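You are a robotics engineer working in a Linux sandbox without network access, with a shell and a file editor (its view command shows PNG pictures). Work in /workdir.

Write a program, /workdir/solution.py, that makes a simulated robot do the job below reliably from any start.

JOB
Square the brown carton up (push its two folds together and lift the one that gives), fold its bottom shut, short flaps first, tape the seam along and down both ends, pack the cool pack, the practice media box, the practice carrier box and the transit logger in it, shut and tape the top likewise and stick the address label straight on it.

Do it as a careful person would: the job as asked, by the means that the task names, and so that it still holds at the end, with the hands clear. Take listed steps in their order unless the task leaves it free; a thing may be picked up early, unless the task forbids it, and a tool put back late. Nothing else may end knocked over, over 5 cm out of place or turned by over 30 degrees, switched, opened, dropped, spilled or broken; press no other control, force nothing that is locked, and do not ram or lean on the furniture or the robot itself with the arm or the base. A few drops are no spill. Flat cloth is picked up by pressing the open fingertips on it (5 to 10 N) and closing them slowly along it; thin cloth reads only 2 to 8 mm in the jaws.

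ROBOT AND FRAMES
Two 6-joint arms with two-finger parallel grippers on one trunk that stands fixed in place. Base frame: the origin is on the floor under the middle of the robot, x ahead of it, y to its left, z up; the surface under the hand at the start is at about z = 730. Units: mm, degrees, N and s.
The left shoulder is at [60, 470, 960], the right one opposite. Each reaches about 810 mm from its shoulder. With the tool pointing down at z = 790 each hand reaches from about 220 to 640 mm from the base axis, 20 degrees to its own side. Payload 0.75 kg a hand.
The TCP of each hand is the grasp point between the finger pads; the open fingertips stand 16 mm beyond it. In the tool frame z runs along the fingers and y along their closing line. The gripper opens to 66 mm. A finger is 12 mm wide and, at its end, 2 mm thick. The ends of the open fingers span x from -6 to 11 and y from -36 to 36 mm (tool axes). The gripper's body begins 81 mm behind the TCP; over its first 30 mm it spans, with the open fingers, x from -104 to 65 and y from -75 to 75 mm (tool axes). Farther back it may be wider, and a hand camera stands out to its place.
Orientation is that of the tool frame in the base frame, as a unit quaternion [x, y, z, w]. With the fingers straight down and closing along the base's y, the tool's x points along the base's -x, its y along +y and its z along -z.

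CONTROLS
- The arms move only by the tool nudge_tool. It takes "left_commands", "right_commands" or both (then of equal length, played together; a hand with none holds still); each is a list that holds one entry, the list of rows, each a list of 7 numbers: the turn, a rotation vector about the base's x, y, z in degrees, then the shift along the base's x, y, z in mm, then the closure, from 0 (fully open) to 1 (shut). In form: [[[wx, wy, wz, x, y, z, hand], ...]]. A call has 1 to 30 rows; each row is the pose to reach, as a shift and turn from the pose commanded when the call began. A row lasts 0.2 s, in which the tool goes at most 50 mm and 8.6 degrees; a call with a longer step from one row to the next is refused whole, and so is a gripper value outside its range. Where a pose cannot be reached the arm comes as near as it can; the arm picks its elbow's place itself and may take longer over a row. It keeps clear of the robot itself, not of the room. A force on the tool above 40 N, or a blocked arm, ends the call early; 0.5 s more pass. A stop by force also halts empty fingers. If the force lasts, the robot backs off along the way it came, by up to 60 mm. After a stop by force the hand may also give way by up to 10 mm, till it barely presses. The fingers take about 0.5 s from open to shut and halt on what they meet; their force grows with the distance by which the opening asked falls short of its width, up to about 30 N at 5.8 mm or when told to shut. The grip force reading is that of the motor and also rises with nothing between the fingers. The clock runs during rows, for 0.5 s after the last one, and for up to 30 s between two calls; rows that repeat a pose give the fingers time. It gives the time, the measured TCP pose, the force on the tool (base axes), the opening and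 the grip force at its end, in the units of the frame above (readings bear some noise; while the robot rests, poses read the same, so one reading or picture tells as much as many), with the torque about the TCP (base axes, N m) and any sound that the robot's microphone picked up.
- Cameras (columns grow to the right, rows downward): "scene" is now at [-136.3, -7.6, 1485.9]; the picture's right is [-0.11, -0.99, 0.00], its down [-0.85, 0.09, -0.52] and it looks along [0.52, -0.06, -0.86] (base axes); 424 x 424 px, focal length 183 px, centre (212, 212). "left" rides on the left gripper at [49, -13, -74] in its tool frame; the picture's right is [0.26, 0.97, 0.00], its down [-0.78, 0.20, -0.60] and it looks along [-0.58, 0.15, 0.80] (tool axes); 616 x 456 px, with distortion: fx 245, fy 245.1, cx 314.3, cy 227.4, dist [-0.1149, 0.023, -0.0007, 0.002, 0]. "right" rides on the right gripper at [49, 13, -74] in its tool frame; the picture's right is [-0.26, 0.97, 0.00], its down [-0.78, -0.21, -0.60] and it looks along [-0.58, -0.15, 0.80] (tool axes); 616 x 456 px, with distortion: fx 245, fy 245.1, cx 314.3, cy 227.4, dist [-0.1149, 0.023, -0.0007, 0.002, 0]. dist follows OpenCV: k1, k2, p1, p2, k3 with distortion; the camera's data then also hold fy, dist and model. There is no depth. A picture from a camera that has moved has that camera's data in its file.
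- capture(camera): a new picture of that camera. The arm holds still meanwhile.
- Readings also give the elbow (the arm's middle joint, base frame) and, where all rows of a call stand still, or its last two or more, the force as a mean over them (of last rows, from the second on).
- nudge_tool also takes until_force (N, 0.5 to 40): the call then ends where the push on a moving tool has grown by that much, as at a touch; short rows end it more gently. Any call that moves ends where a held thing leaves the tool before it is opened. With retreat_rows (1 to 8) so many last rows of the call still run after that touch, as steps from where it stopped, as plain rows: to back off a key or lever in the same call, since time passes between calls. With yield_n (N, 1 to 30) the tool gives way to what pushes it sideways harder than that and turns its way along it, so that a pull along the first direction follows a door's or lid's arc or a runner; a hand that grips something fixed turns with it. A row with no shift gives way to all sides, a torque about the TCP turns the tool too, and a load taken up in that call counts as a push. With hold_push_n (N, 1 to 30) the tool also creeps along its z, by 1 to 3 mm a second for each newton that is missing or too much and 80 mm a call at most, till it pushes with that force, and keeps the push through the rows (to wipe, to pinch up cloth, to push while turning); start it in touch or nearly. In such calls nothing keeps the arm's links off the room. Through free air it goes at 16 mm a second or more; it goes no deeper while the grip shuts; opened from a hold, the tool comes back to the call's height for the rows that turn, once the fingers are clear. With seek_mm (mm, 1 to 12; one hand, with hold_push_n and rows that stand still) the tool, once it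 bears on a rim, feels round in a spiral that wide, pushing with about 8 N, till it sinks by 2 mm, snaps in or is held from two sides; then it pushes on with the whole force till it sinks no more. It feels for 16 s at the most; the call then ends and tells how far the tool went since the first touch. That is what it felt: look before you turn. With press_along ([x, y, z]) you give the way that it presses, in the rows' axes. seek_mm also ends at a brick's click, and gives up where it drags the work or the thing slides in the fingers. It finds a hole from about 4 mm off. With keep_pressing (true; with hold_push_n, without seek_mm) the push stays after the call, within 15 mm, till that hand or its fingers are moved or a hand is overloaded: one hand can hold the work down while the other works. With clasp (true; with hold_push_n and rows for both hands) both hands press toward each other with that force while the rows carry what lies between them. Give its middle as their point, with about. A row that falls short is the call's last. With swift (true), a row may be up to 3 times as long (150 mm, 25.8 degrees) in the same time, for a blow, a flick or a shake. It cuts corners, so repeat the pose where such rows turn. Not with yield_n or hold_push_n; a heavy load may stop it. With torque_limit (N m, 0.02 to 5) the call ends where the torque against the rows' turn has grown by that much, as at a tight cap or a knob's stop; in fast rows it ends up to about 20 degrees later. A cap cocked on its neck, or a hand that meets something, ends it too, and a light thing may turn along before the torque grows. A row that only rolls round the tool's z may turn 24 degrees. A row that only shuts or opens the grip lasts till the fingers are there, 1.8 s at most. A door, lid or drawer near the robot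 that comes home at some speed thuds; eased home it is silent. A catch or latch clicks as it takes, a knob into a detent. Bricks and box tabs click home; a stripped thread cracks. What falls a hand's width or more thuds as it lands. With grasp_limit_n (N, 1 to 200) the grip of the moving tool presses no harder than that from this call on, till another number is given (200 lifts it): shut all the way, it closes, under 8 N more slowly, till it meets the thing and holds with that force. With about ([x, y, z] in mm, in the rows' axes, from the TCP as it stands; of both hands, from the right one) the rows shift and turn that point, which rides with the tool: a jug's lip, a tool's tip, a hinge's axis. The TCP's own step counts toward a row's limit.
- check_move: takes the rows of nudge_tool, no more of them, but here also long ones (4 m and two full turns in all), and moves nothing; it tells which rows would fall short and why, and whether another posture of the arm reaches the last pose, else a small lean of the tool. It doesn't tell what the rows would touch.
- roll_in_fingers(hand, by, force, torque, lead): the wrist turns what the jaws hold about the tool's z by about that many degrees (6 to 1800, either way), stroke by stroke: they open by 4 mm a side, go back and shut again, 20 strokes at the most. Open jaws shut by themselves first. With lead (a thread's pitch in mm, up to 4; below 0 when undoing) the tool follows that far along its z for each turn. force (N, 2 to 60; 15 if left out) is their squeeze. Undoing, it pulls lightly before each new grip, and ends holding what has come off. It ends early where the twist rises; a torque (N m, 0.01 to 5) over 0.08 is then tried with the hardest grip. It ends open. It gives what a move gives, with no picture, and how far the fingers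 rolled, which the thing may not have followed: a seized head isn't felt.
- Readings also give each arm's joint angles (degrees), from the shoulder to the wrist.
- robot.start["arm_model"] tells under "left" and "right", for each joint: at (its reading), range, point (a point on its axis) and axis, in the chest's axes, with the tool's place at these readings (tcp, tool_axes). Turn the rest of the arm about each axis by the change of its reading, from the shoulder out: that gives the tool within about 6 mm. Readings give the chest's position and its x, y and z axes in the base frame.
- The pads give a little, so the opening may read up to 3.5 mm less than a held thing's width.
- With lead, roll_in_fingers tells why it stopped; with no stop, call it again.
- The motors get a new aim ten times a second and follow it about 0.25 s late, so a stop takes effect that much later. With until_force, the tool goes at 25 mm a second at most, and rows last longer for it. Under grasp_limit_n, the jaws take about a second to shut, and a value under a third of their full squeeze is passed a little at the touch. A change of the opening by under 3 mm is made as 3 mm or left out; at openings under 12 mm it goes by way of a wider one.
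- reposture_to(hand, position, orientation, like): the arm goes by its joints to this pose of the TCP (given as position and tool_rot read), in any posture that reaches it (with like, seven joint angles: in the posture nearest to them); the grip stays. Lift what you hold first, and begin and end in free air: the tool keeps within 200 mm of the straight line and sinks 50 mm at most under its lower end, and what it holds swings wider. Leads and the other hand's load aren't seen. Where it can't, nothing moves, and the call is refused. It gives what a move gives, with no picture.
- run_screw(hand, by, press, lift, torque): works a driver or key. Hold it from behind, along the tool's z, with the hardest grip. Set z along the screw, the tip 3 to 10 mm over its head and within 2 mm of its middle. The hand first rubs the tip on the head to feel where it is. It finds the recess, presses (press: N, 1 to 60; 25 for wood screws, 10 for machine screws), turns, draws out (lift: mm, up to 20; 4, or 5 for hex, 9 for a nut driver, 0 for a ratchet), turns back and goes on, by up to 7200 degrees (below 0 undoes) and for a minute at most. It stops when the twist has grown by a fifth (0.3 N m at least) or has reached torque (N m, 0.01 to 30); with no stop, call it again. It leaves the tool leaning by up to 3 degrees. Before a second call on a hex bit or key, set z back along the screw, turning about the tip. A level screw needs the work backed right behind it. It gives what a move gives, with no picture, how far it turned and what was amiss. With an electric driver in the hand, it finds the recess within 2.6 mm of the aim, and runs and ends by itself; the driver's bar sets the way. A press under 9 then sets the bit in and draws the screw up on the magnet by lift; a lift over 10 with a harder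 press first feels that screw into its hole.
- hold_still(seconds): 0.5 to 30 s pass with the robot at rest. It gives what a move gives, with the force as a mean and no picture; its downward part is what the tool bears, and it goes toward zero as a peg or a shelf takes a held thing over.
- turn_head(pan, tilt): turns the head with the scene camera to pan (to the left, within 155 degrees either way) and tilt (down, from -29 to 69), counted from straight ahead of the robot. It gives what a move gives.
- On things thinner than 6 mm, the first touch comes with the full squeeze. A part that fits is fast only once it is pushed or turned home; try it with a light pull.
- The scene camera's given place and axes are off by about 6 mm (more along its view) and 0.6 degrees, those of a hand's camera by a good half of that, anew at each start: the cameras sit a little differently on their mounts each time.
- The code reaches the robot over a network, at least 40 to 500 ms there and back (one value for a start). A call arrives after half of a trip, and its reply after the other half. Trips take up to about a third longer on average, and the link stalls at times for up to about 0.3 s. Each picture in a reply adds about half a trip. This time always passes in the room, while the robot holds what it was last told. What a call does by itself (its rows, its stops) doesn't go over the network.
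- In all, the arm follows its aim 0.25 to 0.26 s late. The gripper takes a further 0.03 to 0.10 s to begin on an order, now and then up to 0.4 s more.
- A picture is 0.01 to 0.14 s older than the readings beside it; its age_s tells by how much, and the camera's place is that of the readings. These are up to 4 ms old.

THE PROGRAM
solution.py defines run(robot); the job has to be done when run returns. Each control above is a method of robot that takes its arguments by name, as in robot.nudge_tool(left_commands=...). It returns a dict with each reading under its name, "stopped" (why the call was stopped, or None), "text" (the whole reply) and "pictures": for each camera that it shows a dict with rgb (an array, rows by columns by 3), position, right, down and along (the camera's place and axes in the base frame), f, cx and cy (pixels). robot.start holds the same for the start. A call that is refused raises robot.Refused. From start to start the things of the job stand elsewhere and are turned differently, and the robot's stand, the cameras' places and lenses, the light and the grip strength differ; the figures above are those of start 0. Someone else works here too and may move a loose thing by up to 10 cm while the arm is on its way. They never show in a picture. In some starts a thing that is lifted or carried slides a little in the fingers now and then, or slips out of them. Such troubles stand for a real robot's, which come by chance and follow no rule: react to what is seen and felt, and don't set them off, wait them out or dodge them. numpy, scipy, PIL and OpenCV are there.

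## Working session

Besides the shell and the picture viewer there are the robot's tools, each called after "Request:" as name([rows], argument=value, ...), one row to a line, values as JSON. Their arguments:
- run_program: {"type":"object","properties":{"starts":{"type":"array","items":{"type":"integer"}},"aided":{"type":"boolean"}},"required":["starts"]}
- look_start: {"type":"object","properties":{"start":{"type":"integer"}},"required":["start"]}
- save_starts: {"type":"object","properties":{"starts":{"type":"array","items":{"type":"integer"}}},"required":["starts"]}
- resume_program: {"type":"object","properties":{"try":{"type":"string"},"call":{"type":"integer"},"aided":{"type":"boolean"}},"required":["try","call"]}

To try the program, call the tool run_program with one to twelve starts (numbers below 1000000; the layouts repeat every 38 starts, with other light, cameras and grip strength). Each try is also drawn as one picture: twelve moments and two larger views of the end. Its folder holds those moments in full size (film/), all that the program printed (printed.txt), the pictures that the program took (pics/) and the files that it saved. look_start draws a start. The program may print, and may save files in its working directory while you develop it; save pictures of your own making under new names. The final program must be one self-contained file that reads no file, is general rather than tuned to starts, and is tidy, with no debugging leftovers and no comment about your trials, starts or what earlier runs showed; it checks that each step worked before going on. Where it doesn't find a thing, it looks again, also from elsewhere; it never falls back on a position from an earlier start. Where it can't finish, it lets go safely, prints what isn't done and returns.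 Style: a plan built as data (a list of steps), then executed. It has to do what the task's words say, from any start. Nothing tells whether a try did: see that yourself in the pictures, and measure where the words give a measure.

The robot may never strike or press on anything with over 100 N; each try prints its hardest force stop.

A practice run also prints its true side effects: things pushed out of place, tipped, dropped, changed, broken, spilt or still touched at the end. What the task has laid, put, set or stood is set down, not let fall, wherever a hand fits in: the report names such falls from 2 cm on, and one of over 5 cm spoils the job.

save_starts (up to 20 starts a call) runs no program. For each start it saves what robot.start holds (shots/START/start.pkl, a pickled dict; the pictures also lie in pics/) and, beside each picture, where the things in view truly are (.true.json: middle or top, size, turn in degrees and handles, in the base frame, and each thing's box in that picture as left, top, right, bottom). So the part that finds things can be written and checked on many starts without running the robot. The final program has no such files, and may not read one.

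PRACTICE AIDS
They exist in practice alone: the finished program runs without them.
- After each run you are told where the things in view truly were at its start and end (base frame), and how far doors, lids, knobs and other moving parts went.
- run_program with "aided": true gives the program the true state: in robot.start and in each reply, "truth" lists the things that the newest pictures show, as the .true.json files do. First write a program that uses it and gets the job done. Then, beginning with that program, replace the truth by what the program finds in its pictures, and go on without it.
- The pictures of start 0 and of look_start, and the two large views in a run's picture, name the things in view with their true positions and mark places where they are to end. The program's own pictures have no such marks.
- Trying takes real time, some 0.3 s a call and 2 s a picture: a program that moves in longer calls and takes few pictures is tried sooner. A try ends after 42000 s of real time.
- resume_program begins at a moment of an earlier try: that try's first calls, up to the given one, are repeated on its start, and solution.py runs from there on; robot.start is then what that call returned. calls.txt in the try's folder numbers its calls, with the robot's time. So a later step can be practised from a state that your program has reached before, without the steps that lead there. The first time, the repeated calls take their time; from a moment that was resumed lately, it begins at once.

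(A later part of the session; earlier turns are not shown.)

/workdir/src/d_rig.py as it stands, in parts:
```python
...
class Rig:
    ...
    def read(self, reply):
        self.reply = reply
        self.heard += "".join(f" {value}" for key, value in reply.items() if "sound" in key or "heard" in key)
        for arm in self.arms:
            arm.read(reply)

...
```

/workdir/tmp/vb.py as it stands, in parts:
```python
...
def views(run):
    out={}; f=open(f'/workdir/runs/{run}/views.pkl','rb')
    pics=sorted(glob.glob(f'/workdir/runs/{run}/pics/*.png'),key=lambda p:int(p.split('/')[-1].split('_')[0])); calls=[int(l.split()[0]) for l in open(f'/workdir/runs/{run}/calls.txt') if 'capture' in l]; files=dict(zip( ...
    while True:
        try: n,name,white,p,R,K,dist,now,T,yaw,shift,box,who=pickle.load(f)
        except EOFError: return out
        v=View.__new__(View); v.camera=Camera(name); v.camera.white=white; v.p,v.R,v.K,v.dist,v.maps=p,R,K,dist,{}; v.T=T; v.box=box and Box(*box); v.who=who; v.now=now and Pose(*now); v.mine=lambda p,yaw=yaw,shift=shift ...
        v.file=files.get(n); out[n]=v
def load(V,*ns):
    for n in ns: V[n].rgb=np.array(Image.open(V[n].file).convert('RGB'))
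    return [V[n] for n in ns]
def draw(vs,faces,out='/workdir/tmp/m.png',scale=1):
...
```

```bash
cd /workdir && cat src/g_carton.py
```

```text
# ---------------------------------------------------------------- opening the flat carton

def sliding_way(job):
    """Places through which the flat carton gets to its spot without brushing the tape gun."""
    start = job.places[FLAT]
    gun = job.places[GUN].world(np.vstack([disc(124, 27, 5, 53)[0], skin((-62, 0, 5), (70, 11, 5))]))
    way = [start]
    for share in np.linspace(0, 1, 7)[1:]:
        place = start.toward(job.flat_spot, share)
        while FLAT.blocks(place)[0].gap(gun) < 8:
            place = place._replace(y=place.y + 3)
        way.append(place)
    return way


def slide_flat(job):
    rig = job.rig

    def hands(place, start, z, press=0.0, drag=0.0):
        station = {}
        for arm, along in zip(rig.arms, (78, -130)):
            spot = (np.clip(0.5 * (390 - start.world((0, along, 0))[0]), -35, 50), along, z)
            x, y, _ = max((end.world(spot) - arm.shoulder for end in (start, job.flat_spot)), key=norm)
            R = rot_z(bearing(y, x) - start.yaw / 2) @ rot_y(-np.clip((np.hypot(x, y) - 535) / 3.5, 6, 28)) @ DOWN
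            onward = unit(job.flat_spot.world(spot) - start.world(spot)) @ place.R
            station[arm] = place.tip(spot, R, onward * drag - Z * press)
        return station

    for _ in range(4):
        clear_room(job)
        start = job.approach(FLAT, lambda place: hands(place, place, 85))
        if start.distance(job.flat_spot) < 16:
            return
        way = sliding_way(job)
        rig.move(hands(start, start, 28), speed=20)
        rig.move(hands(start, start, 10, 4), speed=6)
        rig.move(*(hands(place, start, 10, 4, 3) for place in way), speed=9, turn=2.5)
        rig.move(hands(way[-1], start, 85), speed=15)
        job.places[FLAT] = way[-1]
        job.find(FLAT, *rig.arms)
    raise Trouble("the flat carton does not follow the fingers")


def buckle(job):
    """Push the folds together and lift the right one. Gives the carton's place and where the folds' fingers stood."""
    rig, (left, right) = job.rig, job.rig.arms

    def hands(flat, left_tip, right_tip, left_force=ZERO, right_force=ZERO):
        return {left: flat.tip(left_tip, sideways(left, 22), left_force), right: flat.tip(right_tip, sideways(right, 0), right_force)}

    def tips():
        return [flat.local(arm.now.tip) * (0, 1, 1) for arm in rig.arms]

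    flat = job.approach(FLAT, *(lambda flat, z=z: hands(flat, (0, 126, z), (0, -280, z)) for z in (85, 22)))
    if flat.distance(job.flat_spot) > 25:
        raise Trouble("the flat carton is off its spot")
    rig.move(hands(flat, (0, 126, 0), (0, -280, -3), (0, 0, -5)), speed=5)
    pin, heel = tips()
    if max(pin[2], heel[2]) > 7:
        raise Trouble("a finger came down on the carton")
    rig.move(hands(flat, pin, heel + Z, (0, 0, -8)), hands(flat, pin, (0, pin[1] - 390, heel[2]), (0, -2, -8), (0, 2, -1.5)), speed=5)
    heel[1] = pin[1] - 388

    def squeeze(push, lift=0, press=0):
        return hands(flat, pin, heel + (0, lift ** 2 / 500, lift), (0, -0.7 * push, -12), (0, push, -press))

    rig.move(squeeze(8, press=5), speed=4)
    start, heel = tips()
    push = min(16 + 1.5 * job.attempt, 21)
    rig.move(squeeze(8, 18), squeeze(push, 18), speed=4, hold=3)
    rig.move(squeeze(push, 45), squeeze(14, 68), speed=3.5)
    end, lifted = tips()
    if (start - heel - end + lifted)[1] < 14:
        rig.move(squeeze(3, 4), hands(flat, pin + (0, 5, 15), heel + (0, -12, 15)), speed=8)
        raise Trouble("neither fold gave")
    return flat, pin, heel


def square_up(job):
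    """Open the carton, and bend it as far past square as it goes, for it springs back."""
    rig, (left, right) = job.rig, job.rig.arms
    slide_flat(job)
    flat, pin, heel = buckle(job)

    def fold(angle):
        c, s = cos_sin(angle)
        return heel + (0, 150 * (1 - c), 150 * s - 0.1 * min(angle, 84))

    def one_finger(point, twist=90, force=ZERO):
        return {right: flat.tip(point, rot_z(twist - 90) @ rot_x(21) @ DOWN, force, finger=-1)}

    rig.move({left: flat.tip(pin, sideways(left, 28), (0, -1, -5)), right: flat.tip(fold(38), sideways(right, 0), (0, 2, 0))}, speed=8)
    rig.move(*({right: flat.tip(fold(angle), sideways(right, 0), (0, 1, 0))} for angle in (45, 55, 65, 75, 84)), speed=12)
    rig.settle(right)
    del job.places[FLAT]
    job.box = Box(*flat.world((-20, pin[1] - 121, 0))[:2], flat.yaw, HALF_WIDTH, -90, 0, 0, 0, 0, 0, ON_FLAPS)
    corner = fold(84) - X * 34
    rig.move(*(one_finger(corner + Y * 12 * (1 - cos_sin(twist)[0]), twist) for twist in (0, 22, 45, 67, 90)), turn=5)
    rig.settle(right)
    rig.move(one_finger(corner + (0, 12, -8), force=(0, 0, -4)), speed=3)
    rig.move(*({left: flat.tip(pin + step, sideways(left, 28))} for step in ((0, 12, 8), (0, 70, 80), (0, 180, 200))), speed=20)
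    shift = flat.local(right.now.tip - right.now.R[:, 1] * 34) - fold(85)
    rig.move(*(one_finger(fold(angle) + shift, force=(0, 1, -np.clip((138 - angle) / 6, 0, 5)))
               for angle in np.linspace(85, 138, 8)), speed=8)
    rig.move(*(one_finger(fold(angle) + shift + step) for angle, step in ((125, Z * 8), (95, (0, -15, 25)), (90, (0, -80, 40)))),
             speed=12)
    if abs(job.see_box(shear=6).shear) > 25:
        raise Trouble("the carton sprang back out of square")


# ---------------------------------------------------------------- carrying the carton between the hands

def clasp(arm, middle, turn, tilt, gap=0.0, force=0.0, spot=ZERO, roll=0.0, spin=0.0, grip=OPEN):
    """Fingertips against an end wall of the carton, which is turned by turn about its middle."""
    R = turn @ rot_y(roll) @ sideways(arm, 90 - tilt) @ rot_z(spin)
    inward = -arm.side * turn[:, 1]
    edge = np.clip(29 * R[:, 0] @ inward, -5, 5)
    return middle.pose(turn @ spot - inward * (HALF_LENGTH + gap), R, vec(edge, 0, FINGER), inward * force, grip)


def raised(place, by):
    return place._replace(z=place.z + by)


def stand_up(job):
    """Turn the lying carton so that its bottom flaps point up."""
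    rig, (left, right) = job.rig, job.rig.arms

    def hands(middle, angle, gap=0.0, force=7.0):
        shared = dict(middle=middle, turn=rot_y(angle), gap=gap, force=0 if gap else force, spot=Z * 26)
        return {left: clasp(left, tilt=16, roll=-45, **shared),
                right: clasp(right, tilt=16 * (1 - angle / 45), roll=45, spin=180, **shared)}

    start = job.approach(None, lambda box: hands(raised(box.middle, 80), 0, 60), lambda box: hands(box.middle, 0, 25), shear=4).middle
    end = job.folding_spot._replace(z=ON_FLAPS)
    rig.move(hands(start, 0), speed=6)
    rig.move(hands(raised(start, 30), 0), speed=10)
    rig.move(*(hands(raised(end, 50), angle) for angle in range(0, 91, 15)), hands(raised(end, 12), 90), speed=14, turn=5)
    rig.move(hands(raised(end, -3), 90), speed=4)
    rig.move(hands(end, 90, 25), hands(raised(end, 120), 90, 90), speed=15)
    job.box = job.box._replace(**end._asdict(), pitch=0)
    job.see_box(shear=4)


def slide_box(job, spot, within):
    """Slide the standing carton to a spot."""
    rig = job.rig

    def hands(middle, gap=0.0):
        return {arm: clasp(arm, middle, rot_z(job.box.shear), tilt, gap, 0 if gap else 6, Z * 33, spin=180)
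                for arm, tilt in zip(rig.arms, (16, 26))}

    for _ in range(3):
        if job.box.middle.distance(spot) < within:
            return
        start = job.approach(None, lambda box: hands(raised(box.middle, 70), 55), lambda box: hands(box.middle, 22)).middle
        end = spot._replace(z=start.z)
        rig.move(hands(start), speed=6)
        rig.move(hands(raised(start, 3)), hands(raised(end, 3)), speed=8, turn=2)
        rig.move(hands(end), speed=5)
        rig.move(hands(end, 25), hands(raised(end, 70), 55), speed=15)
        job.box = job.box._replace(**end._asdict())
        job.see_box()
    if job.box.middle.distance(spot) > 2 * within:
        raise Trouble("the carton does not slide to its spot")


def turn_over(job):
    """Set the carton on its taped bottom: the left hand turns it, the shut right one is the pivot."""
    rig, (left, right) = job.rig, job.rig.arms

    def hands(middle, angle, gap=0.0):
        force, turn = 0 if gap else 7, rot_y(-angle) @ rot_z(job.box.shear)
        pivot = turn @ (0, -HALF_LENGTH, -19) + Y * HALF_LENGTH
        return {left: clasp(left, middle, turn, 14 * cos_sin(angle)[0], gap, force, Z * -19),
                right: clasp(right, middle, np.eye(3), 14, gap, force, pivot, spin=180, grip=SHUT)}

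    start = job.approach(None, lambda box: hands(raised(box.middle, 100), 0, 70), lambda box: hands(box.middle, 0, 25)).middle
    end = job.folding_spot._replace(z=ON_BOTTOM)
    high = end._replace(z=180)
    rig.move(hands(start, 0), speed=6)
    rig.move(hands(raised(start, 40), 0), hands(high, 0), speed=10, turn=2)
    rig.move(*(hands(high, angle) for angle in range(15, 181, 15)), turn=5)
    rig.move(hands(raised(end, 15), 180), speed=10)
    rig.move(hands(raised(end, -2), 180), speed=4)
    rig.move(hands(raised(end, 4), 180, 25), hands(raised(end, 160), 180, 70), speed=15)
    job.box = Box(*end, 0, -job.box.shear, 0, 0, 0, 0, ON_BOTTOM)
    job.see_box()


# ---------------------------------------------------------------- the flaps

LOCKING = 19  # from this fold on, a long flap keeps the short ones down


def inspect(job):
    """Look at the carton from both ends. Flaps are taken to be folded no farther than the pictures prove."""
    job.travel({arm: job.box.lid.tip((0, 185 * arm.side, 55), sideways(arm, 80)) for arm in job.rig.arms})
    views, free = job.rig.look("scene", *job.rig.arms), dict.fromkeys(FLAPS, 24)
    box, agreement = job.box.fitted(views, **free)
    if agreement < 0.9:
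        raise Trouble("the carton does not stand as it should")
    least, _ = box._replace(near=min(box.near, 0), far=min(box.far, 0)).fitted(views, x=0, y=0, yaw=0, near=16, far=16)
    job.box = box._replace(**{flap: min(getattr(box, flap), getattr(least, flap), 90) for flap in FLAPS})
    return views


def spread_flaps(job):
    """Bend the long flaps outward, to let the hand in."""
    rig = job.rig

    def hands(box, angle, back=0.0, up=0.0):
        c, s = cos_sin(angle)
        station = {}
        for arm in rig.arms:
            mirror = vec(-arm.side, 1, 1)
            outward = vec(c, 0, -s) * mirror
            point = vec(75 + 55 * s, 0, 55 * c + up) * mirror - outward * (back + 4)
            R = rot_y(arm.side * (12 - angle / 10)) @ sideways(arm, 40)
            station[arm] = box.rim.tip(point, R, ZERO if back else outward * 4.5, SHUT)
        return station

    box = job.approach(None, lambda box: hands(box, 0, 16, 70))
    rig.move(hands(box, 0, 16), speed=25)
    rig.settle(*rig.arms)
    rig.move(*(hands(box, angle) for angle in (0, 15, 30, 45)), speed=8)
    rig.move(hands(box, 5, 10), hands(box, 0, 12, 70), speed=15)
    job.box = box._replace(near=-14, far=-14)
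    inspect(job)
    if max(job.box.near, job.box.far) > -6:
        raise Trouble("the long flaps do not stay apart")


def fold_short_flaps(job):
    rig = job.rig

    def hands(box, angle, out=0.0, up=0.0):
        radius = np.interp(angle, (30, 60, 90, 120), (55, 52, 42, 36)) + up
        lean = np.interp(angle, (0, 30, 60, 90, 120), (78, 55, 30, 22, 18))
        c, s = cos_sin(angle)
        off = out + 3 + 5 * abs(cos_sin(angle + lean)[0])
        push = 0 if out else (40 + 1.5 * angle) / radius
        return {arm: box.rim.tip((0, arm.side * (110 - radius * s + off * c), radius * c + off * s - 3.75), sideways(arm, lean),
                                 -push * vec(0, arm.side * c, s)) for arm in rig.arms}

    slide_box(job, job.folding_spot, 30)
    box = job.approach(None, lambda box: hands(box, 0, 60, 20), lambda box: hands(box, 0, 22), shear=3, near=8, far=8)
    rig.move(*(hands(box, angle) for angle in range(0, 91, 10)), speed=8, turn=4)
    rig.move(hands(box, 108), speed=4)
    rig.move(hands(box, 90), hands(box, 60), hands(box, 45, 20), hands(box, 40, 50, 80), speed=15)
    job.box = box._replace(left=50, right=50, shear=np.clip(box.shear, -2.4, 2.4))
    inspect(job)
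    if min(job.box.left, job.box.right) < 33:
        raise Trouble("the short flaps do not stay folded")


def on_long_flap(box, side, angle, y, R, radius=56.0, off=0.0, press=0.0, finger=0):
    """Fingertips on the outside of the near (-1) or far (1) long flap, bending it to the angle, or off it."""
    c, s = cos_sin(angle)
    outward = vec(side * c, 0, s)
    point = vec(side * (77 - radius * s), y, radius * c) + outward * (3 + off)
    force = ZERO if off else -outward * min(45 + 2.9 * angle, 226) / radius - Z * press
    return box.rim.tip(point, R, force, OPEN if finger else SHUT, finger)


def fold_far_flap(job):
    """Both hands hold the short flaps down while the right one rolls the far flap over them; the left one creases it."""
    rig, (left, right) = job.rig, job.rig.arms

    def near_hand(box, point, lean=55, force=ZERO):
        return {left: box.rim.tip(point, rot_z(-14) @ sideways(left, lean), force)}

    def far_hand(box, point, roll=0, force=ZERO):
        return {right: box.rim.tip(point, rot_y(-min(1.1 * roll, 22)) @ sideways(right, 52) @ rot_z(-roll), force, finger=-1)}

    def astride(box, y, z):
        near, far = (55 * cos_sin(min(fold, 0))[1] for fold in (box.near, box.far))
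        return {**near_hand(box, (near - 74, y, z + 5)), **far_hand(box, (34 - far, -y, z))}

    def crease(angle, radius=56, **contact):
        return {left: on_long_flap(box, 1, angle, 25, sideways(left, 12), radius, finger=-1, **contact)}

    if job.box.far > LOCKING:
        return
    slide_box(job, job.folding_spot, 35)
    box = job.approach(None, lambda box: astride(box, 120, 110), near=8, far=8)
    rig.move(astride(box, 84, 50), speed=20)
    rig.move({**near_hand(box, (-74, 84, 26)), **far_hand(box, (25, -86, 22))}, speed=8)
    rig.settle(left, right, tries=2)
    rig.move({**near_hand(box, (-74, 84, -8), force=(0, 0, -10)), **far_hand(box, (25, -86, -8), 0, (0, 0, -11))}, speed=8)
    rig.move(*(far_hand(box, (25, -86, -8), roll, (-roll / 30, 0, -11)) for roll in (20, 40, 57)), turn=4)
    rig.move(near_hand(box, (-70, 84, 90), 40), crease(45, off=35), speed=15)
    rig.move(crease(45, off=12), speed=12)
    rig.settle(left)
    rig.move(crease(45), crease(60, press=1.5), speed=6)
    rig.bear_down(left)
    rig.move(*(far_hand(box, (x, -86, -8), roll, (0, 0, -1)) for x, roll in ((20, 40), (18, 18))), turn=4)
    rig.move(far_hand(box, (14, -90, 8), 18), far_hand(box, (5, -140, 16), 18), speed=6)
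    rig.move({**crease(75, 54, press=2), **far_hand(box, (5, -160, 25), 18)}, crease(90, 52, press=5), speed=6)
    rig.move(crease(70, 54), crease(45, off=5), near_hand(box, (5, 45, 90), 25), speed=12)
    job.box = box._replace(far=47, left=88, right=88)
    inspect(job)
    if job.box.far <= LOCKING:
        raise Trouble("the far flap does not stay over the short ones")


def fold_near_flap(job):
    """The left hand holds the far flap and with it the carton down, the right one folds."""
    rig, (left, right) = job.rig, job.rig.arms

    def hand(arm, box, angle, **contact):
        return {arm: on_long_flap(box, arm.side, angle, 30 * arm.side, sideways(arm, 28), **contact)}

    def hands(box, off):
        return {**hand(left, box, box.far, off=off), **hand(right, box, box.near, off=off + 8)}

    def sweep(arm, start, press):
        return [hand(arm, box, angle, radius=62 - angle / 9, press=press * (angle == 90)) for angle in np.linspace(start, 90, 6)]

    slide_box(job, job.folding_spot, 40)
    box = job.approach(None, lambda box: {arm: pose.shifted(Z * 40) for arm, pose in hands(box, 20).items()}, near=6, far=6)
    rig.move(hands(box, 12), speed=15)
    rig.settle(left, right, tries=2)
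    rig.move(*sweep(left, box.far, 6), *sweep(right, box.near, 3), speed=7)
    rig.move(*({**hand(left, box, angle, off=off), **hand(right, box, angle, off=off)} for angle, off in ((70, 0), (45, 8), (30, 50))),
             speed=12)
    job.box = box._replace(near=47, far=47)
    inspect(job)
    if min(job.box.near, job.box.far) < 38:
        raise Trouble("the long flaps spring back too far")
```

```bash
cd /workdir && cat src/h_tape.py dev/addon.py src/mk.py dev/expo.py
```

```text
# ---------------------------------------------------------------- taping

TAPING_SPOT = Place(402, -120, 16)
GUN_GRIP, GUN_ROLLER, GUN_WEIGHT = vec(46, 0, 29), vec(230, -33, 29), vec(125, 10, 29)
GUN_HOLD = rot_y(-4) @ DOWN
GUN_YAWS = 14, 17  # the wrist can follow the whole seam only between these
WALL = HALF_LENGTH + 12  # where the roller's axis is when it touches an end wall


class HeldGun:
    """How the tape gun sits in the right hand, and the poses that bring its roller to the carton."""

    def __init__(self, job):
        self.job, self.arm = job, job.rig.right
        self.slip = (0.0, 0.0)

    def in_tool(self, points, slip):
        return (points - GUN_GRIP) @ rotation((0, *slip)).T @ GUN_HOLD

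    def measure(self):
        """See by the roll's hub how far the gun has turned in the fingers."""
        def model(*slip):
            return [hub._replace(faces=self.in_tool(hub.faces, slip) @ self.arm.now.R.T + self.arm.now.p)]

        hub = GUN.parts[0]
        (pitch, yaw), agreement = fit(model, self.slip, (3, 1), self.job.rig.look(self.arm), pull=2, size=400)
        self.slip = pitch, np.clip(yaw, -1.5, 1.5)
        if agreement < 0.3 or not 15 < self.arm.gap < 27 or abs(pitch) > 12:
            raise Trouble("the tape gun has slipped")

    def at(self, y, z, heading, force=(0, 0)):
        """The roller at y along the seam and z above it, the gun's head turned from straight down toward y."""
        c, s = cos_sin(heading)
        lid = self.job.box.lid
        R = rot_z(np.clip(lid.yaw, *GUN_YAWS) - lid.yaw) @ frame(-X, (0, s, -c)) @ GUN_HOLD
        return {self.arm: lid.pose((0, y, z), R, self.in_tool(GUN_ROLLER, self.slip), (0, *force), SHUT)}

    def roller(self):
        return self.job.box.lid.local(self.arm.now.p + self.arm.now.R @ self.in_tool(GUN_ROLLER, self.slip))

    def roll(self, *marks):
        """Roll along the top by way of marks (y, heading). The pressure is reckoned anew from the height felt at each."""
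        for y, heading in marks:
            _, felt, z = self.roller()
            z = np.clip(z, 6, 20)
            self.job.rig.move(self.at(y, z, heading, (1.5, -9)), speed=5, turn=2)
            if self.roller()[1] < (felt + y) / 2 - 6:
                raise Trouble("the roller is caught")


def take_gun(job):
    rig, arm = job.rig, job.rig.right

    def hand(place, lift=0.0):
        return {arm: place.pose(GUN_GRIP + Z * lift, GUN_HOLD, grip=closure(38))}

    place = job.approach(GUN, *(lambda place, lift=lift: hand(place, lift) for lift in (95, 42, 0)), within=1.5)
    if arm.miss() > 6:
        raise Trouble("the fingers do not get down round the tape gun's handle")
    pose = arm.goal
    rig.move({arm: pose.gripping(SHUT)}, hold=3)
    del job.places[GUN]
    job.held[arm] = GUN, place, pose
    gun = HeldGun(job)
    gun.measure()
    arm.carried = gun.in_tool(np.vstack([corners(*block) for block in GUN.bulk]), gun.slip)
    arm.load = (4.5, gun.in_tool(GUN_WEIGHT, gun.slip))
    rig.move({arm: arm.goal.shifted(Z * 60)}, speed=5)
    rig.move({arm: arm.goal.shifted(Z * 140)}, speed=12)
    return gun


def put_back(job, arm):
    thing, place, pose = job.held[arm]
    job.travel({arm: pose.shifted(Z * (170 if thing is GUN else 65)).gripping(SHUT)}, speed=16, turn=4)
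    set_down(job, arm, pose)
    job.places[thing] = place


def bare_spots(box, views):
    """The spots along the seam and down both ends where the card shows no stronger colour than beside them."""
    scene, left, right = views
    spots = [(scene, y, 0) for y in range(-102, 103, 12)]
    spots += [(view, side * HALF_LENGTH, -depth) for view, side in ((left, 1), (right, -1)) for depth in (12, 22, 32, 40)]

    def saturation(view, xs, y, z):
        pixels = view.project(box.lid.world([(side * x, y, z) for x in xs for side in (1, -1)]))
        return np.median(cv2.remap(colours(view)[1], pixels[None].astype(np.float32), None, cv2.INTER_LINEAR))

    return [(y, z) for view, y, z in spots if saturation(view, (8, 12, 16), y, z) < 1.2 * saturation(view, (33, 38, 43), y, z)]


def tape_seam(job):
    """The left hand holds the flaps shut while the right one runs the gun up one end, along the seam and down the other."""
    rig, (left, right) = job.rig, job.rig.arms

    def astride(box, z, press=0.0):
        middle = FLAP / 2 * (cos_sin(box.near)[1] - cos_sin(box.far)[1]) * min(z / 50, 1)
        return {left: box.lid.tip((middle, 70, z), rot_z(-8) @ sideways(left, 28), -Z * press)}

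    def on_far_flap(z, press=0.0):
        return {left: job.box.lid.tip((60, 92, z), rot_z(-42) @ sideways(left, 68), -Z * press, SHUT)}

    slide_box(job, TAPING_SPOT, 12)
    job.park(right)
    box = job.approach(None, lambda box: astride(box, 95))
    rig.move(astride(box, 62), speed=20)
    rig.settle(left, tries=2)
    rig.move(astride(box, 0, 10), speed=6)
    job.box = box._replace(**dict.fromkeys(FLAPS, 90))
    job.see_box()
    gun = take_gun(job)
    job.travel(gun.at(-145, 55, 3), speed=14, turn=3.5)
    gun.measure()
    job.see_box()

    rig.move(gun.at(-WALL - 16, -52, 3), speed=12, turn=3)
    rig.settle(right, within=3, tries=2)
    rig.move(gun.at(2 - WALL, -52, 3, (8, 0)), speed=3)
    rig.move(gun.at(2 - WALL, -6, 3, (8, 0)), speed=4)
    rig.move(gun.at(-WALL - 3, 10, 3, (3, 1)), gun.at(-WALL, 26, 3), gun.at(-101, 26, 3), speed=5)
    gun.measure()
    rig.move(gun.at(-101, 24, 3), speed=5)
    rig.settle(right, tries=2)
    rig.move(gun.at(-101, 12, 3, (0.5, -8)), speed=3)
    gun.roll((-100, 3), (-65, 0), (-25, -5))

    rig.move(astride(job.box, 45), speed=6)
    rig.move(on_far_flap(35), speed=15)
    rig.settle(left, tries=2)
    rig.move(on_far_flap(0, 12), speed=5)
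    job.see_box()
    gun.roll((-24, -5), (20, -10), (60, -15), (88, -24), (111, -32))
    rig.move(gun.at(118, 20, -36), gun.at(WALL + 10, 18, -46), gun.at(WALL + 10, 0, -56), speed=4, turn=2)
    gun.measure()
    rig.move(gun.at(WALL + 8, -2, -56), speed=4)
    rig.settle(right, tries=2)
    rig.move(gun.at(WALL - 6, -2, -56, (-7, 0)), speed=3)
    for z in (-20, -40, -62):
        rig.move(gun.at(WALL - 6, z, -56, (-7, -1)), speed=4)
    for heading, out in ((-41, -6), (-34, -5), (-27, -2)):
        rig.move(gun.at(WALL + out, -62, heading, (-7, 0)), speed=3, turn=2)
    rig.move(gun.at(WALL + 14, -55, -38), gun.at(WALL + 14, 45, -38), gun.at(0, 70, -10), gun.at(-145, 60, 3), speed=14, turn=3)
    rig.move(on_far_flap(50), speed=8)
    put_back(job, right)
    views = inspect(job)
    if bare_spots(job.box, views):
        raise Trouble("the tape has gaps")


# ======== DEV ADD-ON
import pickle,time,sys,base64,zlib
np.set_printoptions(precision=1,suppress=True,linewidth=220,legacy='1.21')
def I(v): return '['+' '.join('%d'%round(x) for x in np.ravel(v))+']'
def log(*a):
    with open('log.txt','a') as f: print(*a,file=f)
def caller():
    f=sys._getframe(2)
    while f.f_code.co_name in('travel','approach','park','<lambda>','wrapped','move','settle','find','see_box','<dictcomp>','<listcomp>'): f=f.f_back
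    return f.f_code.co_name,f.f_lineno
def true_box(T):
    th=[180-t['now'] if 'back' in n else t['now'] for n,t in T.items() if n.endswith('wall')]; th=th[0] if th else 90
    c,s=cos_sin(th); M={'front':vec(0,75*c,-75*s-1.75),'back':vec(0,-75*c,75*s+1.75),'left':vec(0,110+1.75*s,1.75*c),'right':vec(0,-110-1.75*s,-1.75*c)}; A=[];B=[]
    for n,t in T.items():
        w=n.split()
        if n=='brown carton': A.append(M['front']); B.append(t['centre'])
        elif w[-1]=='wall': A.append(M[w[2]]); B.append(t['centre'])
        elif w[-1]=='flap': A.append(M[w[2]]+X*(1 if w[3]=='top' else -1)*(50.75 if w[2] in('front','back') else 47)); B.append(t['pivot'])
    if len(A)<3: return '?'
    A=np.array(A);B=SPY.mine(np.array(B,float)); R=Rotation.align_vectors(B-B.mean(0),A-A.mean(0))[0].as_matrix(); O=B.mean(0)-R@A.mean(0)-Z*TABLE
    fl=' '.join(''.join(w[0] for w in n.split()[2:4])+'%d'%t['now'] for n,t in sorted(T.items(),key=lambda a:a[0].split()[::-1]) if 'flap' in n and abs(t['now'])>2.5)
    yaw=bearing(-R[0,1],R[1,1]); u=rot_z(-yaw)@R[:,0]
    return f"T{I((*O[:2],yaw,O[2]))} p{bearing(-u[2],u[0]):.0f} r{R[2,1]*57.3:.0f} s{th-90:.0f} {fl}"
def true_place(thing,T,raw=False):
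    n={GUN:'blue tape gun',FLAT:'brown carton'}.get(thing,thing.name); t=T.get(n)
    if not t: return None
    p=vec(*(t['handles'][0] if thing is GUN else t['centre'])); yaw=t['yaw']+90*(thing in(LABEL,FLAT))
    return p if raw else vec(*SPY.mine(p)[:2],yaw+SPY.yaw,p[2]-TABLE,t['tilt'])
class Spy:
    def __init__(s,robot): s.r=robot; s.start=robot.start; s.Refused=robot.Refused; s.n=0; s.T={}; s.all={}; s.yaw=0; s.shift=ZERO; s.clock=0
    def mine(s,p): return p@rot_z(s.yaw).T+s.shift
    def __getattr__(s,name):
        def call(**k):
            s.n+=1; o=getattr(s.r,name)(**k)
            if name=='capture': s.T.update({t['name']:t for t in o.get('truth',[])}); s.all.update(s.T)
            else: s.T={}; s.clock=o.get('clock',0)
            if o.get('stopped'): log('  STOP',s.n,o['stopped'][:400])
            for l in o['text'].splitlines():
                if 'short' in l: log('  SHORT',s.n,l[:10],l[50:170])
            return o
        return call
def note(rig,kind):
    fn,line=caller(); job=JOB; F=job.box.rim if job.box and not job.box.pitch and fn not in('pick','take_gun') else job.places.get(FLAT,ROOM) if fn in('buckle','slide_flat','square_up') else ROOM
    heard=rig.heard[HEARD[0]:] if len(rig.heard)>=HEARD[0] else rig.heard; HEARD[0]=len(rig.heard); n=SPY.n; extra=''
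    if fn in WATCH and kind=='m':
        SPY.capture(camera='scene'); extra=true_box(SPY.T)
        for a,h in job.held.items():
            t=true_place(h[0],SPY.T); extra+=' held'+I(t) if t is not None else ''
    if GUNS and job.held.get(rig.right,[0])[0] is GUN and job.box: extra='roller'+I(GUNS[-1].roller())+' '+extra
    log(n,'%.0f'%SPY.clock,kind,f'{fn}:{line}',*[a.name[0]+I(F.local(a.now.tip))+'e'+I((a.now.tip-a.goal.tip)@F.R)+('g%.0f'%a.gap if a.gap<64 else '')+('F'+I(a.wrench[:3]) if norm(a.wrench[:3])>22 else '')+('b'+I(a.bias*10) if abs(a.bias[1:3]).max()>.6 else '') for a in rig.arms],heard.strip(),extra)
def wrap(cls,name,after):
    f=getattr(cls,name)
    def wrapped(s,*a,**k):
        r=f(s,*a,**k); after(s,r,*a); return r
    setattr(cls,name,wrapped)
HEARD=[0]; GUNS=[]; JOB=SPY=None
wrap(Rig,'move',lambda s,r,*a:note(s,'m')); wrap(Rig,'travel',lambda s,r,*a:note(s,'t')); wrap(Rig,'settle',lambda s,r,*a:note(s,'s'))
wrap(Job,'find',lambda s,r,t,*a:log('  find',t.name,I(r[:3]),*['T'+I(p) for p in [true_place(t,SPY.T)] if p is not None]))
wrap(Box,'fitted',lambda s,r,*a:log('  box',I(r[0][:4]),'s%.0f'%r[0].shear,I(r[0][6:10]),'%.2f'%r[1],true_box(SPY.T)))
wrap(HeldGun,'__init__',lambda s,r,*a:GUNS.append(s))
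def gun_truth(s,r,*a):
    t=SPY.T.get('blue tape gun'); out=''
    if t:
        o,c=(GUN_HOLD@s.arm.now.R.T@(SPY.mine(vec(*p))-s.arm.now.p) for p in (t['handles'][0],t['centre'])); w=np.degrees(np.cross(unit((93,17.5,0)),unit(c-o))); out='T'+I((*(o+rotation(w)@vec(46,0,0)),*w[1:]))
    log('  gun',vec(*s.slip),I(GUN_HOLD@s.in_tool(GUN_ROLLER,s.slip)-GUN_ROLLER+GUN_GRIP),out)
wrap(HeldGun,'measure',gun_truth)
_bare=bare_spots
def bare_spots(*a): r=_bare(*a); log('  bare',r); return r
def keep(rig,views,*a):
    with open('views.pkl','ab') as f:
        for k,v in enumerate(views): pickle.dump((SPY.n-len(views)+1+k,v.camera.name,v.camera.white,v.p,v.R,v.K,v.dist,v.camera.arm and tuple(v.camera.arm.now),dict(SPY.T),SPY.yaw,SPY.shift,JOB.box and tuple(JOB.box),caller()),f)
wrap(Rig,'look',keep)
THINGS={t.name:t for t in (*ITEMS,GUN,LABEL,FLAT)}
def flat(o):
    if isinstance(o,Thing): return ('thing',o.name)
    if isinstance(o,Arm): return ('arm',o.name)
    if isinstance(o,dict): return ('dict',[(flat(k),flat(v)) for k,v in o.items()])
    if isinstance(o,(tuple,list,set)): return (type(o).__name__,[flat(x) for x in o])
    return ('raw',o)
def grow(o):
    k,v=o
    if k=='raw': return v
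    if k=='thing': return THINGS[v]
    if k=='arm': return getattr(JOB.rig,v)
    if k=='dict': return {grow(a):grow(b) for a,b in v}
    v=[grow(x) for x in v]; return {'tuple':tuple,'list':list,'set':set}[k](v) if k in('tuple','list','set') else globals()[k](*v)
def holders(): return [JOB,*JOB.rig.arms,*JOB.rig.cameras.values()]
def run(robot):
    global JOB,SPY
    SPY=Spy(robot); JOB=job=Job(SPY); t0=time.time(); first=0
    if STATE:
        name,SPY.n,SPY.yaw,SPY.shift,state=pickle.loads(zlib.decompress(base64.b64decode(STATE))); first=[s.name for s in PLAN].index(FIRST or name)
        for h,d in zip(holders(),state): vars(h).update(grow(d))
    for i,step in list(enumerate(PLAN+[Step('end',None)]))[first:]:
        if i>first:
            job.rig.read(SPY.hold_still(seconds=.5))
            pickle.dump((step.name,SPY.n,SPY.yaw,SPY.shift,[flat({k:v for k,v in vars(h).items() if k!='rig'}) for h in holders()]),open(f'ck{i}.pkl','wb'))
        log('==',i,step.name,'call',SPY.n,'clock %.0f'%SPY.clock,time.strftime('%T'))
        if i>LAST or not step.action: break
        def action(*a):
            try: return step.action(*a)
            except Trouble as t: log('!!',t); raise
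        if not perform(job,step._replace(action=action,tries=min(step.tries,TRIES))): print('GAVE UP at',i); break
        if i==0 and SPY.all:
            P=[(true_place(t,SPY.all,1),p) for t,p in job.places.items()]; A=np.array([a[:2] for a,p in P if a is not None]); B=np.array([p[:2] for a,p in P if a is not None]); a,b=A-A.mean(0),B-B.mean(0)
            SPY.yaw=bearing((a[:,0]*b[:,1]-a[:,1]*b[:,0]).sum(),(a*b).sum()); SPY.shift=vec(*B.mean(0),0)-rot_z(SPY.yaw)@vec(*A.mean(0),0)
            log('frame',SPY.yaw,SPY.shift,*[t.name[-11:]+I(p[:3])+I(p[:2]-true_place(t,SPY.all)[:2]) for t,p in job.places.items() if true_place(t,SPY.all) is not None])
"""mk.py final | mk.py dev [LAST=n] [TRIES=n] [WATCH=a,b] [CK=runs/NNN_startS/ckI.pkl] [FIRST=name] [EXTRA=file]"""
import sys,glob,base64,zlib,pickle
s=''.join(open(f).read() for f in sorted(glob.glob('/workdir/src/[a-z]_*.py')))
if sys.argv[1]=='dev':
    o=dict(a.split('=') for a in sys.argv[2:]); st=None
    if 'CK' in o: raw=open(o['CK'],'rb').read(); st=base64.b64encode(zlib.compress(raw)); print('resume',pickle.loads(raw)[:2])
    s+=open('/workdir/dev/addon.py').read()+f"LAST={o.get('LAST',99)}; TRIES={o.get('TRIES',9)}; WATCH={o.get('WATCH','').split(',')}; FIRST={o.get('FIRST')!r}; STATE={st!r}\n"
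    if 'EXTRA' in o: s+=open(o['EXTRA']).read()
compile(s,'s','exec'); open('/workdir/solution.py','w').write(s)
exec(open('/workdir/tmp/vb.py').read())
import json
def truth(s):
    T={}
    for f in sorted(glob.glob(f'/workdir/shots/{s}/pics/*.true.json')):
        for t in json.load(open(f))['things']: T.setdefault(t['name'],t)
    P=lambda n,d=0:vec(*T[n]['centre'][:2],T[n]['yaw']+d); g=T.get('blue tape gun',dict(handles=[[395,-366]],yaw=5)); t=T['brown carton inside']
    out={i:P(i.name) for i in ITEMS}; out[GUN]=vec(*g['handles'][0][:2],g['yaw']); out[LABEL]=P('address label',90)
    out[FLAT]=vec(*Place(*t['top'][:2],t['yaw']+90).world((45,0,0))[:2],t['yaw']+90); return out
for run,cam,gain in eval(sys.argv[1]):
    V=views(run); vs=load(V,*[n for n,v in V.items() if v.who[0]=='survey'][14:17]); T=truth(run.split('start')[1])
    for v in vs:
        if v.camera.name in cam: v.rgb=(v.rgb*(gain*170/table_colour(v).mean())).clip(0,255).astype(np.uint8)
        v.camera.white=table_colour(v)
    out=[]
    for t in (FLAT,GUN,LABEL,*ITEMS):
        use=[vs[0],vs[2 if t in(GUN,LABEL) else 1]]; p=locate(t,use)
        if p: d=vec(*p[:3])-T[t]; d[2]=(d[2]+90)%180-90; a=fit(t.model,p[:3],(1,1,1),use,size=170)[1]
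        out.append('%s%d'%(I(d),a*100) if p else 'NONE')
    print(run[9:],cam[0],gain,*out,flush=True)
```

```bash
cd /workdir && cat tmp/vb.py && cat src/c_cal.py && ls runs | tail -12 && ls runs/091_start8/pics | tail -20
```

```text
import glob,pickle,sys
from PIL import Image
for f in sorted(glob.glob('/workdir/src/[a-z]_*.py')): exec(compile(open(f).read(),f,'exec'))
np.set_printoptions(precision=1,suppress=True,linewidth=200)
def I(v): return '['+' '.join('%d'%round(x) for x in np.ravel(v))+']'
def views(run):
    out={}; f=open(f'/workdir/runs/{run}/views.pkl','rb')
    pics=sorted(glob.glob(f'/workdir/runs/{run}/pics/*.png'),key=lambda p:int(p.split('/')[-1].split('_')[0])); calls=[int(l.split()[0]) for l in open(f'/workdir/runs/{run}/calls.txt') if 'capture' in l]; files=dict(zip(calls[::-1],pics[::-1]))
    while True:
        try: n,name,white,p,R,K,dist,now,T,yaw,shift,box,who=pickle.load(f)
        except EOFError: return out
        v=View.__new__(View); v.camera=Camera(name); v.camera.white=white; v.p,v.R,v.K,v.dist,v.maps=p,R,K,dist,{}; v.T=T; v.box=box and Box(*box); v.who=who; v.now=now and Pose(*now); v.mine=lambda p,yaw=yaw,shift=shift:np.asarray(p,float)@rot_z(yaw).T+shift
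        v.file=files.get(n); out[n]=v
def load(V,*ns):
    for n in ns: V[n].rgb=np.array(Image.open(V[n].file).convert('RGB'))
    return [V[n] for n in ns]
def draw(vs,faces,out='/workdir/tmp/m.png',scale=1):
    ims=[]
    for v in vs:
        im=v.rgb.copy()
        for F,col in zip(faces,[(255,0,0),(0,255,0),(0,0,255)]):
            for face in outline(F,8): cv2.polylines(im,[(v.project(face)*16).astype(np.int32)],True,col,1,cv2.LINE_AA,4)
        if v.camera.name!='scene': im=im[::-1,::-1]
        ims.append(np.pad(im,((0,456-len(im)),(0,0),(0,0))))
    Image.fromarray(cv2.resize(np.hstack(ims),None,fx=scale,fy=scale,interpolation=cv2.INTER_AREA)).save(out)


# ---------------------------------------------------------------- cameras and their calibration

HAND_CAMERA = (vec(49, 13, -74), vec(-0.58, -0.15, 0.80), vec(-0.26, 0.97, 0))  # right hand: place, along, right


def camera_at(arm, eye, target, tool_x):
    """The pose in which the hand's camera looks from eye at target, with the tool's x toward tool_x."""
    mirror = vec(1, -arm.side, 1)
    R = frame(vec(*target) - eye, tool_x) @ frame(HAND_CAMERA[1] * mirror, X).T
    return Pose(eye - R @ (HAND_CAMERA[0] * mirror), R, OPEN)


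class Camera:
    """What calibration has found out about a camera."""

    def __init__(self, name, arm=None):
        self.name, self.arm = name, arm
        self.mount_error = np.zeros(6)
        self.white = None


class View:
    """One picture, with the true place of its camera."""

    def __init__(self, camera, picture):
        self.camera = camera
        self.rgb = np.asarray(picture["rgb"], np.uint8)
        self.K = np.diag([picture["f"], picture.get("fy", picture["f"]), 1.0])
        self.K[:2, 2] = picture["cx"] - 0.5, picture["cy"] - 0.5
        self.dist = vec(*picture.get("dist", [0] * 5))
        axes = np.column_stack([picture[key] for key in ("right", "down", "along")])
        self.given = Pose(vec(*picture["position"]), Rotation.from_matrix(axes).as_matrix())
        arm = camera.arm
        if arm:
            self.read_joints, self.gap = arm.q - arm.encoder_error, arm.gap
            tool, given = arm.pose(self.read_joints), arm.mounted(self.given.p, self.given.R)
            self.given = Pose((given.p - tool.p) @ tool.R, tool.R.T @ given.R)
        self.maps = {}
        self.p = self.R = None
        self.place()

    def place(self):
        mount, arm = self.camera.mount_error, self.camera.arm
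        self.p, self.R = self.given.p + mount[:3], rotation(mount[3:]) @ self.given.R
        if arm:
            tool = arm.pose(self.read_joints + arm.encoder_error)
            self.p, self.R = tool.p + tool.R @ self.p, tool.R @ self.R

    def project(self, points):
        local = (points - self.p) @ self.R
        flat = local[:, :2] / np.maximum(local[:, 2:], 5)
        x, y = flat.T
        r2 = np.minimum(x * x + y * y, 5)
        k1, k2, p1, p2, k3 = self.dist
        x, y = np.clip(flat, -2, 2).T
        skew = np.column_stack([2 * p1 * x * y + p2 * (r2 + 2 * x * x), p1 * (r2 + 2 * y * y) + 2 * p2 * x * y])
        return (flat * (1 + r2 * (k1 + r2 * (k2 + r2 * k3)))[:, None] + skew) * np.diag(self.K)[:2] + self.K[:2, 2]

    def rays(self, pixels):
        """Unit rays through the pixels, in the camera's axes."""
        pixels = np.asarray(pixels, float).reshape(-1, 1, 2)
        flat = cv2.undistortPointsIter(pixels, self.K, self.dist, None, None, (3, 40, 1e-4)).reshape(-1, 2)
        rays = np.column_stack([flat, np.ones(len(flat))])
        return rays / np.linalg.norm(rays, axis=1, keepdims=True)


def features(view, views):
    """Rays and descriptors of a picture's landmarks, leaving out the fingers, which are dark in all the hand's views."""
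    mask = None
    if view.camera.arm:
        level = np.array([other.rgb.max(2) for other in views if other.camera is view.camera])
        lit = np.percentile(level, 70, axis=0) > 0.5 * np.percentile(level, 85)
        mask = cv2.erode(lit.astype(np.uint8), np.ones((9, 9)))
    sift = cv2.SIFT_create(1500, contrastThreshold=0.02, enable_precise_upscale=True)
    points, descriptors = sift.detectAndCompute(cv2.cvtColor(view.rgb, cv2.COLOR_RGB2GRAY), mask)
    if len(points) < 20:
        return None
    return view.rays([point.pt for point in points]), np.sqrt(descriptors / descriptors.sum(1, keepdims=True))


def shared_landmarks(views):
    """For pairs of views, the rays toward landmarks that both show."""
    found = [features(view, views) for view in views]
    pairs = []
    for i, j in itertools.combinations([k for k, f in enumerate(found) if f], 2):
        likeness = found[i][1] @ found[j][1].T
        rows, best = np.arange(len(likeness)), likeness.argmax(1)
        top = likeness[rows, best]
        likeness[rows, best] = 0
        a, b = found[i][0], found[j][0][best]
        plane = np.cross(views[j].p - views[i].p, a @ views[i].R.T)
        plausible = abs((plane * (b @ views[j].R.T)).sum(1)) < 0.2 * np.linalg.norm(plane, axis=1)
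        good = plausible & (1 - top < 0.6 * (1 - likeness.max(1)))
        a, b = a[good], b[good]
        if len(a) < 14:
            continue
        inliers = cv2.findEssentialMat(a[:, :2] / a[:, 2:], b[:, :2] / b[:, 2:], np.eye(3), cv2.RANSAC, 0.99, 0.004, 150)[1]
        keep = np.flatnonzero(inliers) if inliers is not None else []
        if len(keep) >= 12:
            keep = keep[::len(keep) // 100 + 1]
            pairs.append((i, j, a[keep], b[keep]))
    return pairs


def calibrate(cameras, views):
    """Find the errors of the encoders and of the mounts with which the rays toward shared landmarks meet."""
    pairs = shared_landmarks(views)
    if len(pairs) < 10:
        raise Trouble("too few landmarks to calibrate on")

    def apply(errors):
        for camera, error in zip(cameras, np.split(errors, [17, 34])):
            if camera.arm:
                camera.mount_error = error[:6] * (2.5, 2.5, 2.5, 0.25, 0.25, 0.25)
                camera.arm.encoder_error = error[6:12] * (1.5, 0.5, 0.5, 2, 2, 2)
                camera.arm.shoulder = camera.arm.given_shoulder + error[12:15] * 2
                camera.arm.tilt = rotation(vec(*error[15:], 0) * 0.25)
            else:
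                camera.mount_error = error * (5, 5, 5, 0.5, 0.5, 0.5)
        for view in views:
            view.place()

    def misses(errors):
        apply(errors)
        out = []
        for i, j, a, b in pairs:
            E = views[j].R.T @ np.cross(np.eye(3), views[j].p - views[i].p) @ views[i].R
            first, second = a @ E.T, b @ E
            out.append(245 * (first * b).sum(1) / np.sqrt((first ** 2 + second ** 2).sum(1)))
        return np.concatenate(out)

    errors = np.zeros(40)
    for scale in (20, 6, 2, 0.8, 0.4, 0.4):
        weights = 1 / np.hypot(1, misses(errors) / scale)
        errors = least_squares(lambda e: np.concatenate([misses(e) * weights, 0.6 * e]), errors, max_nfev=2).x
    return float(np.median(abs(misses(errors))))
087_start14
087_start3
087_start7
088_start14
088_start3
089_start3
090_start14
090_start3
090_start6
091_start14
091_start3
091_start8
033_scene.json
033_scene.png
034_left.json
034_left.png
035_scene.json
035_scene.png
036_left.json
036_left.png
038_scene.json
038_scene.png
039_left.json
039_left.png
041_scene.json
041_scene.png
042_left.json
042_left.png
044_scene.json
044_scene.png
045_left.json
045_left.png
```

```bash
cd /workdir && cat > tmp/e1.py <<'EOF'
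exec(open('/workdir/tmp/vb.py').read())
rows=[]
for run in ('091_start8','091_start14'):
    V=views(run); vs=load(V,*[n for n,v in V.items() if v.who[0]=='survey'][14:17])
    draw(vs,[]); rows.append(np.array(Image.open('/workdir/tmp/m.png')))
Image.fromarray(np.vstack(rows)).save('/workdir/tmp/m.png')
EOF
python3 tmp/e1.py
```

```text
(no output)
```

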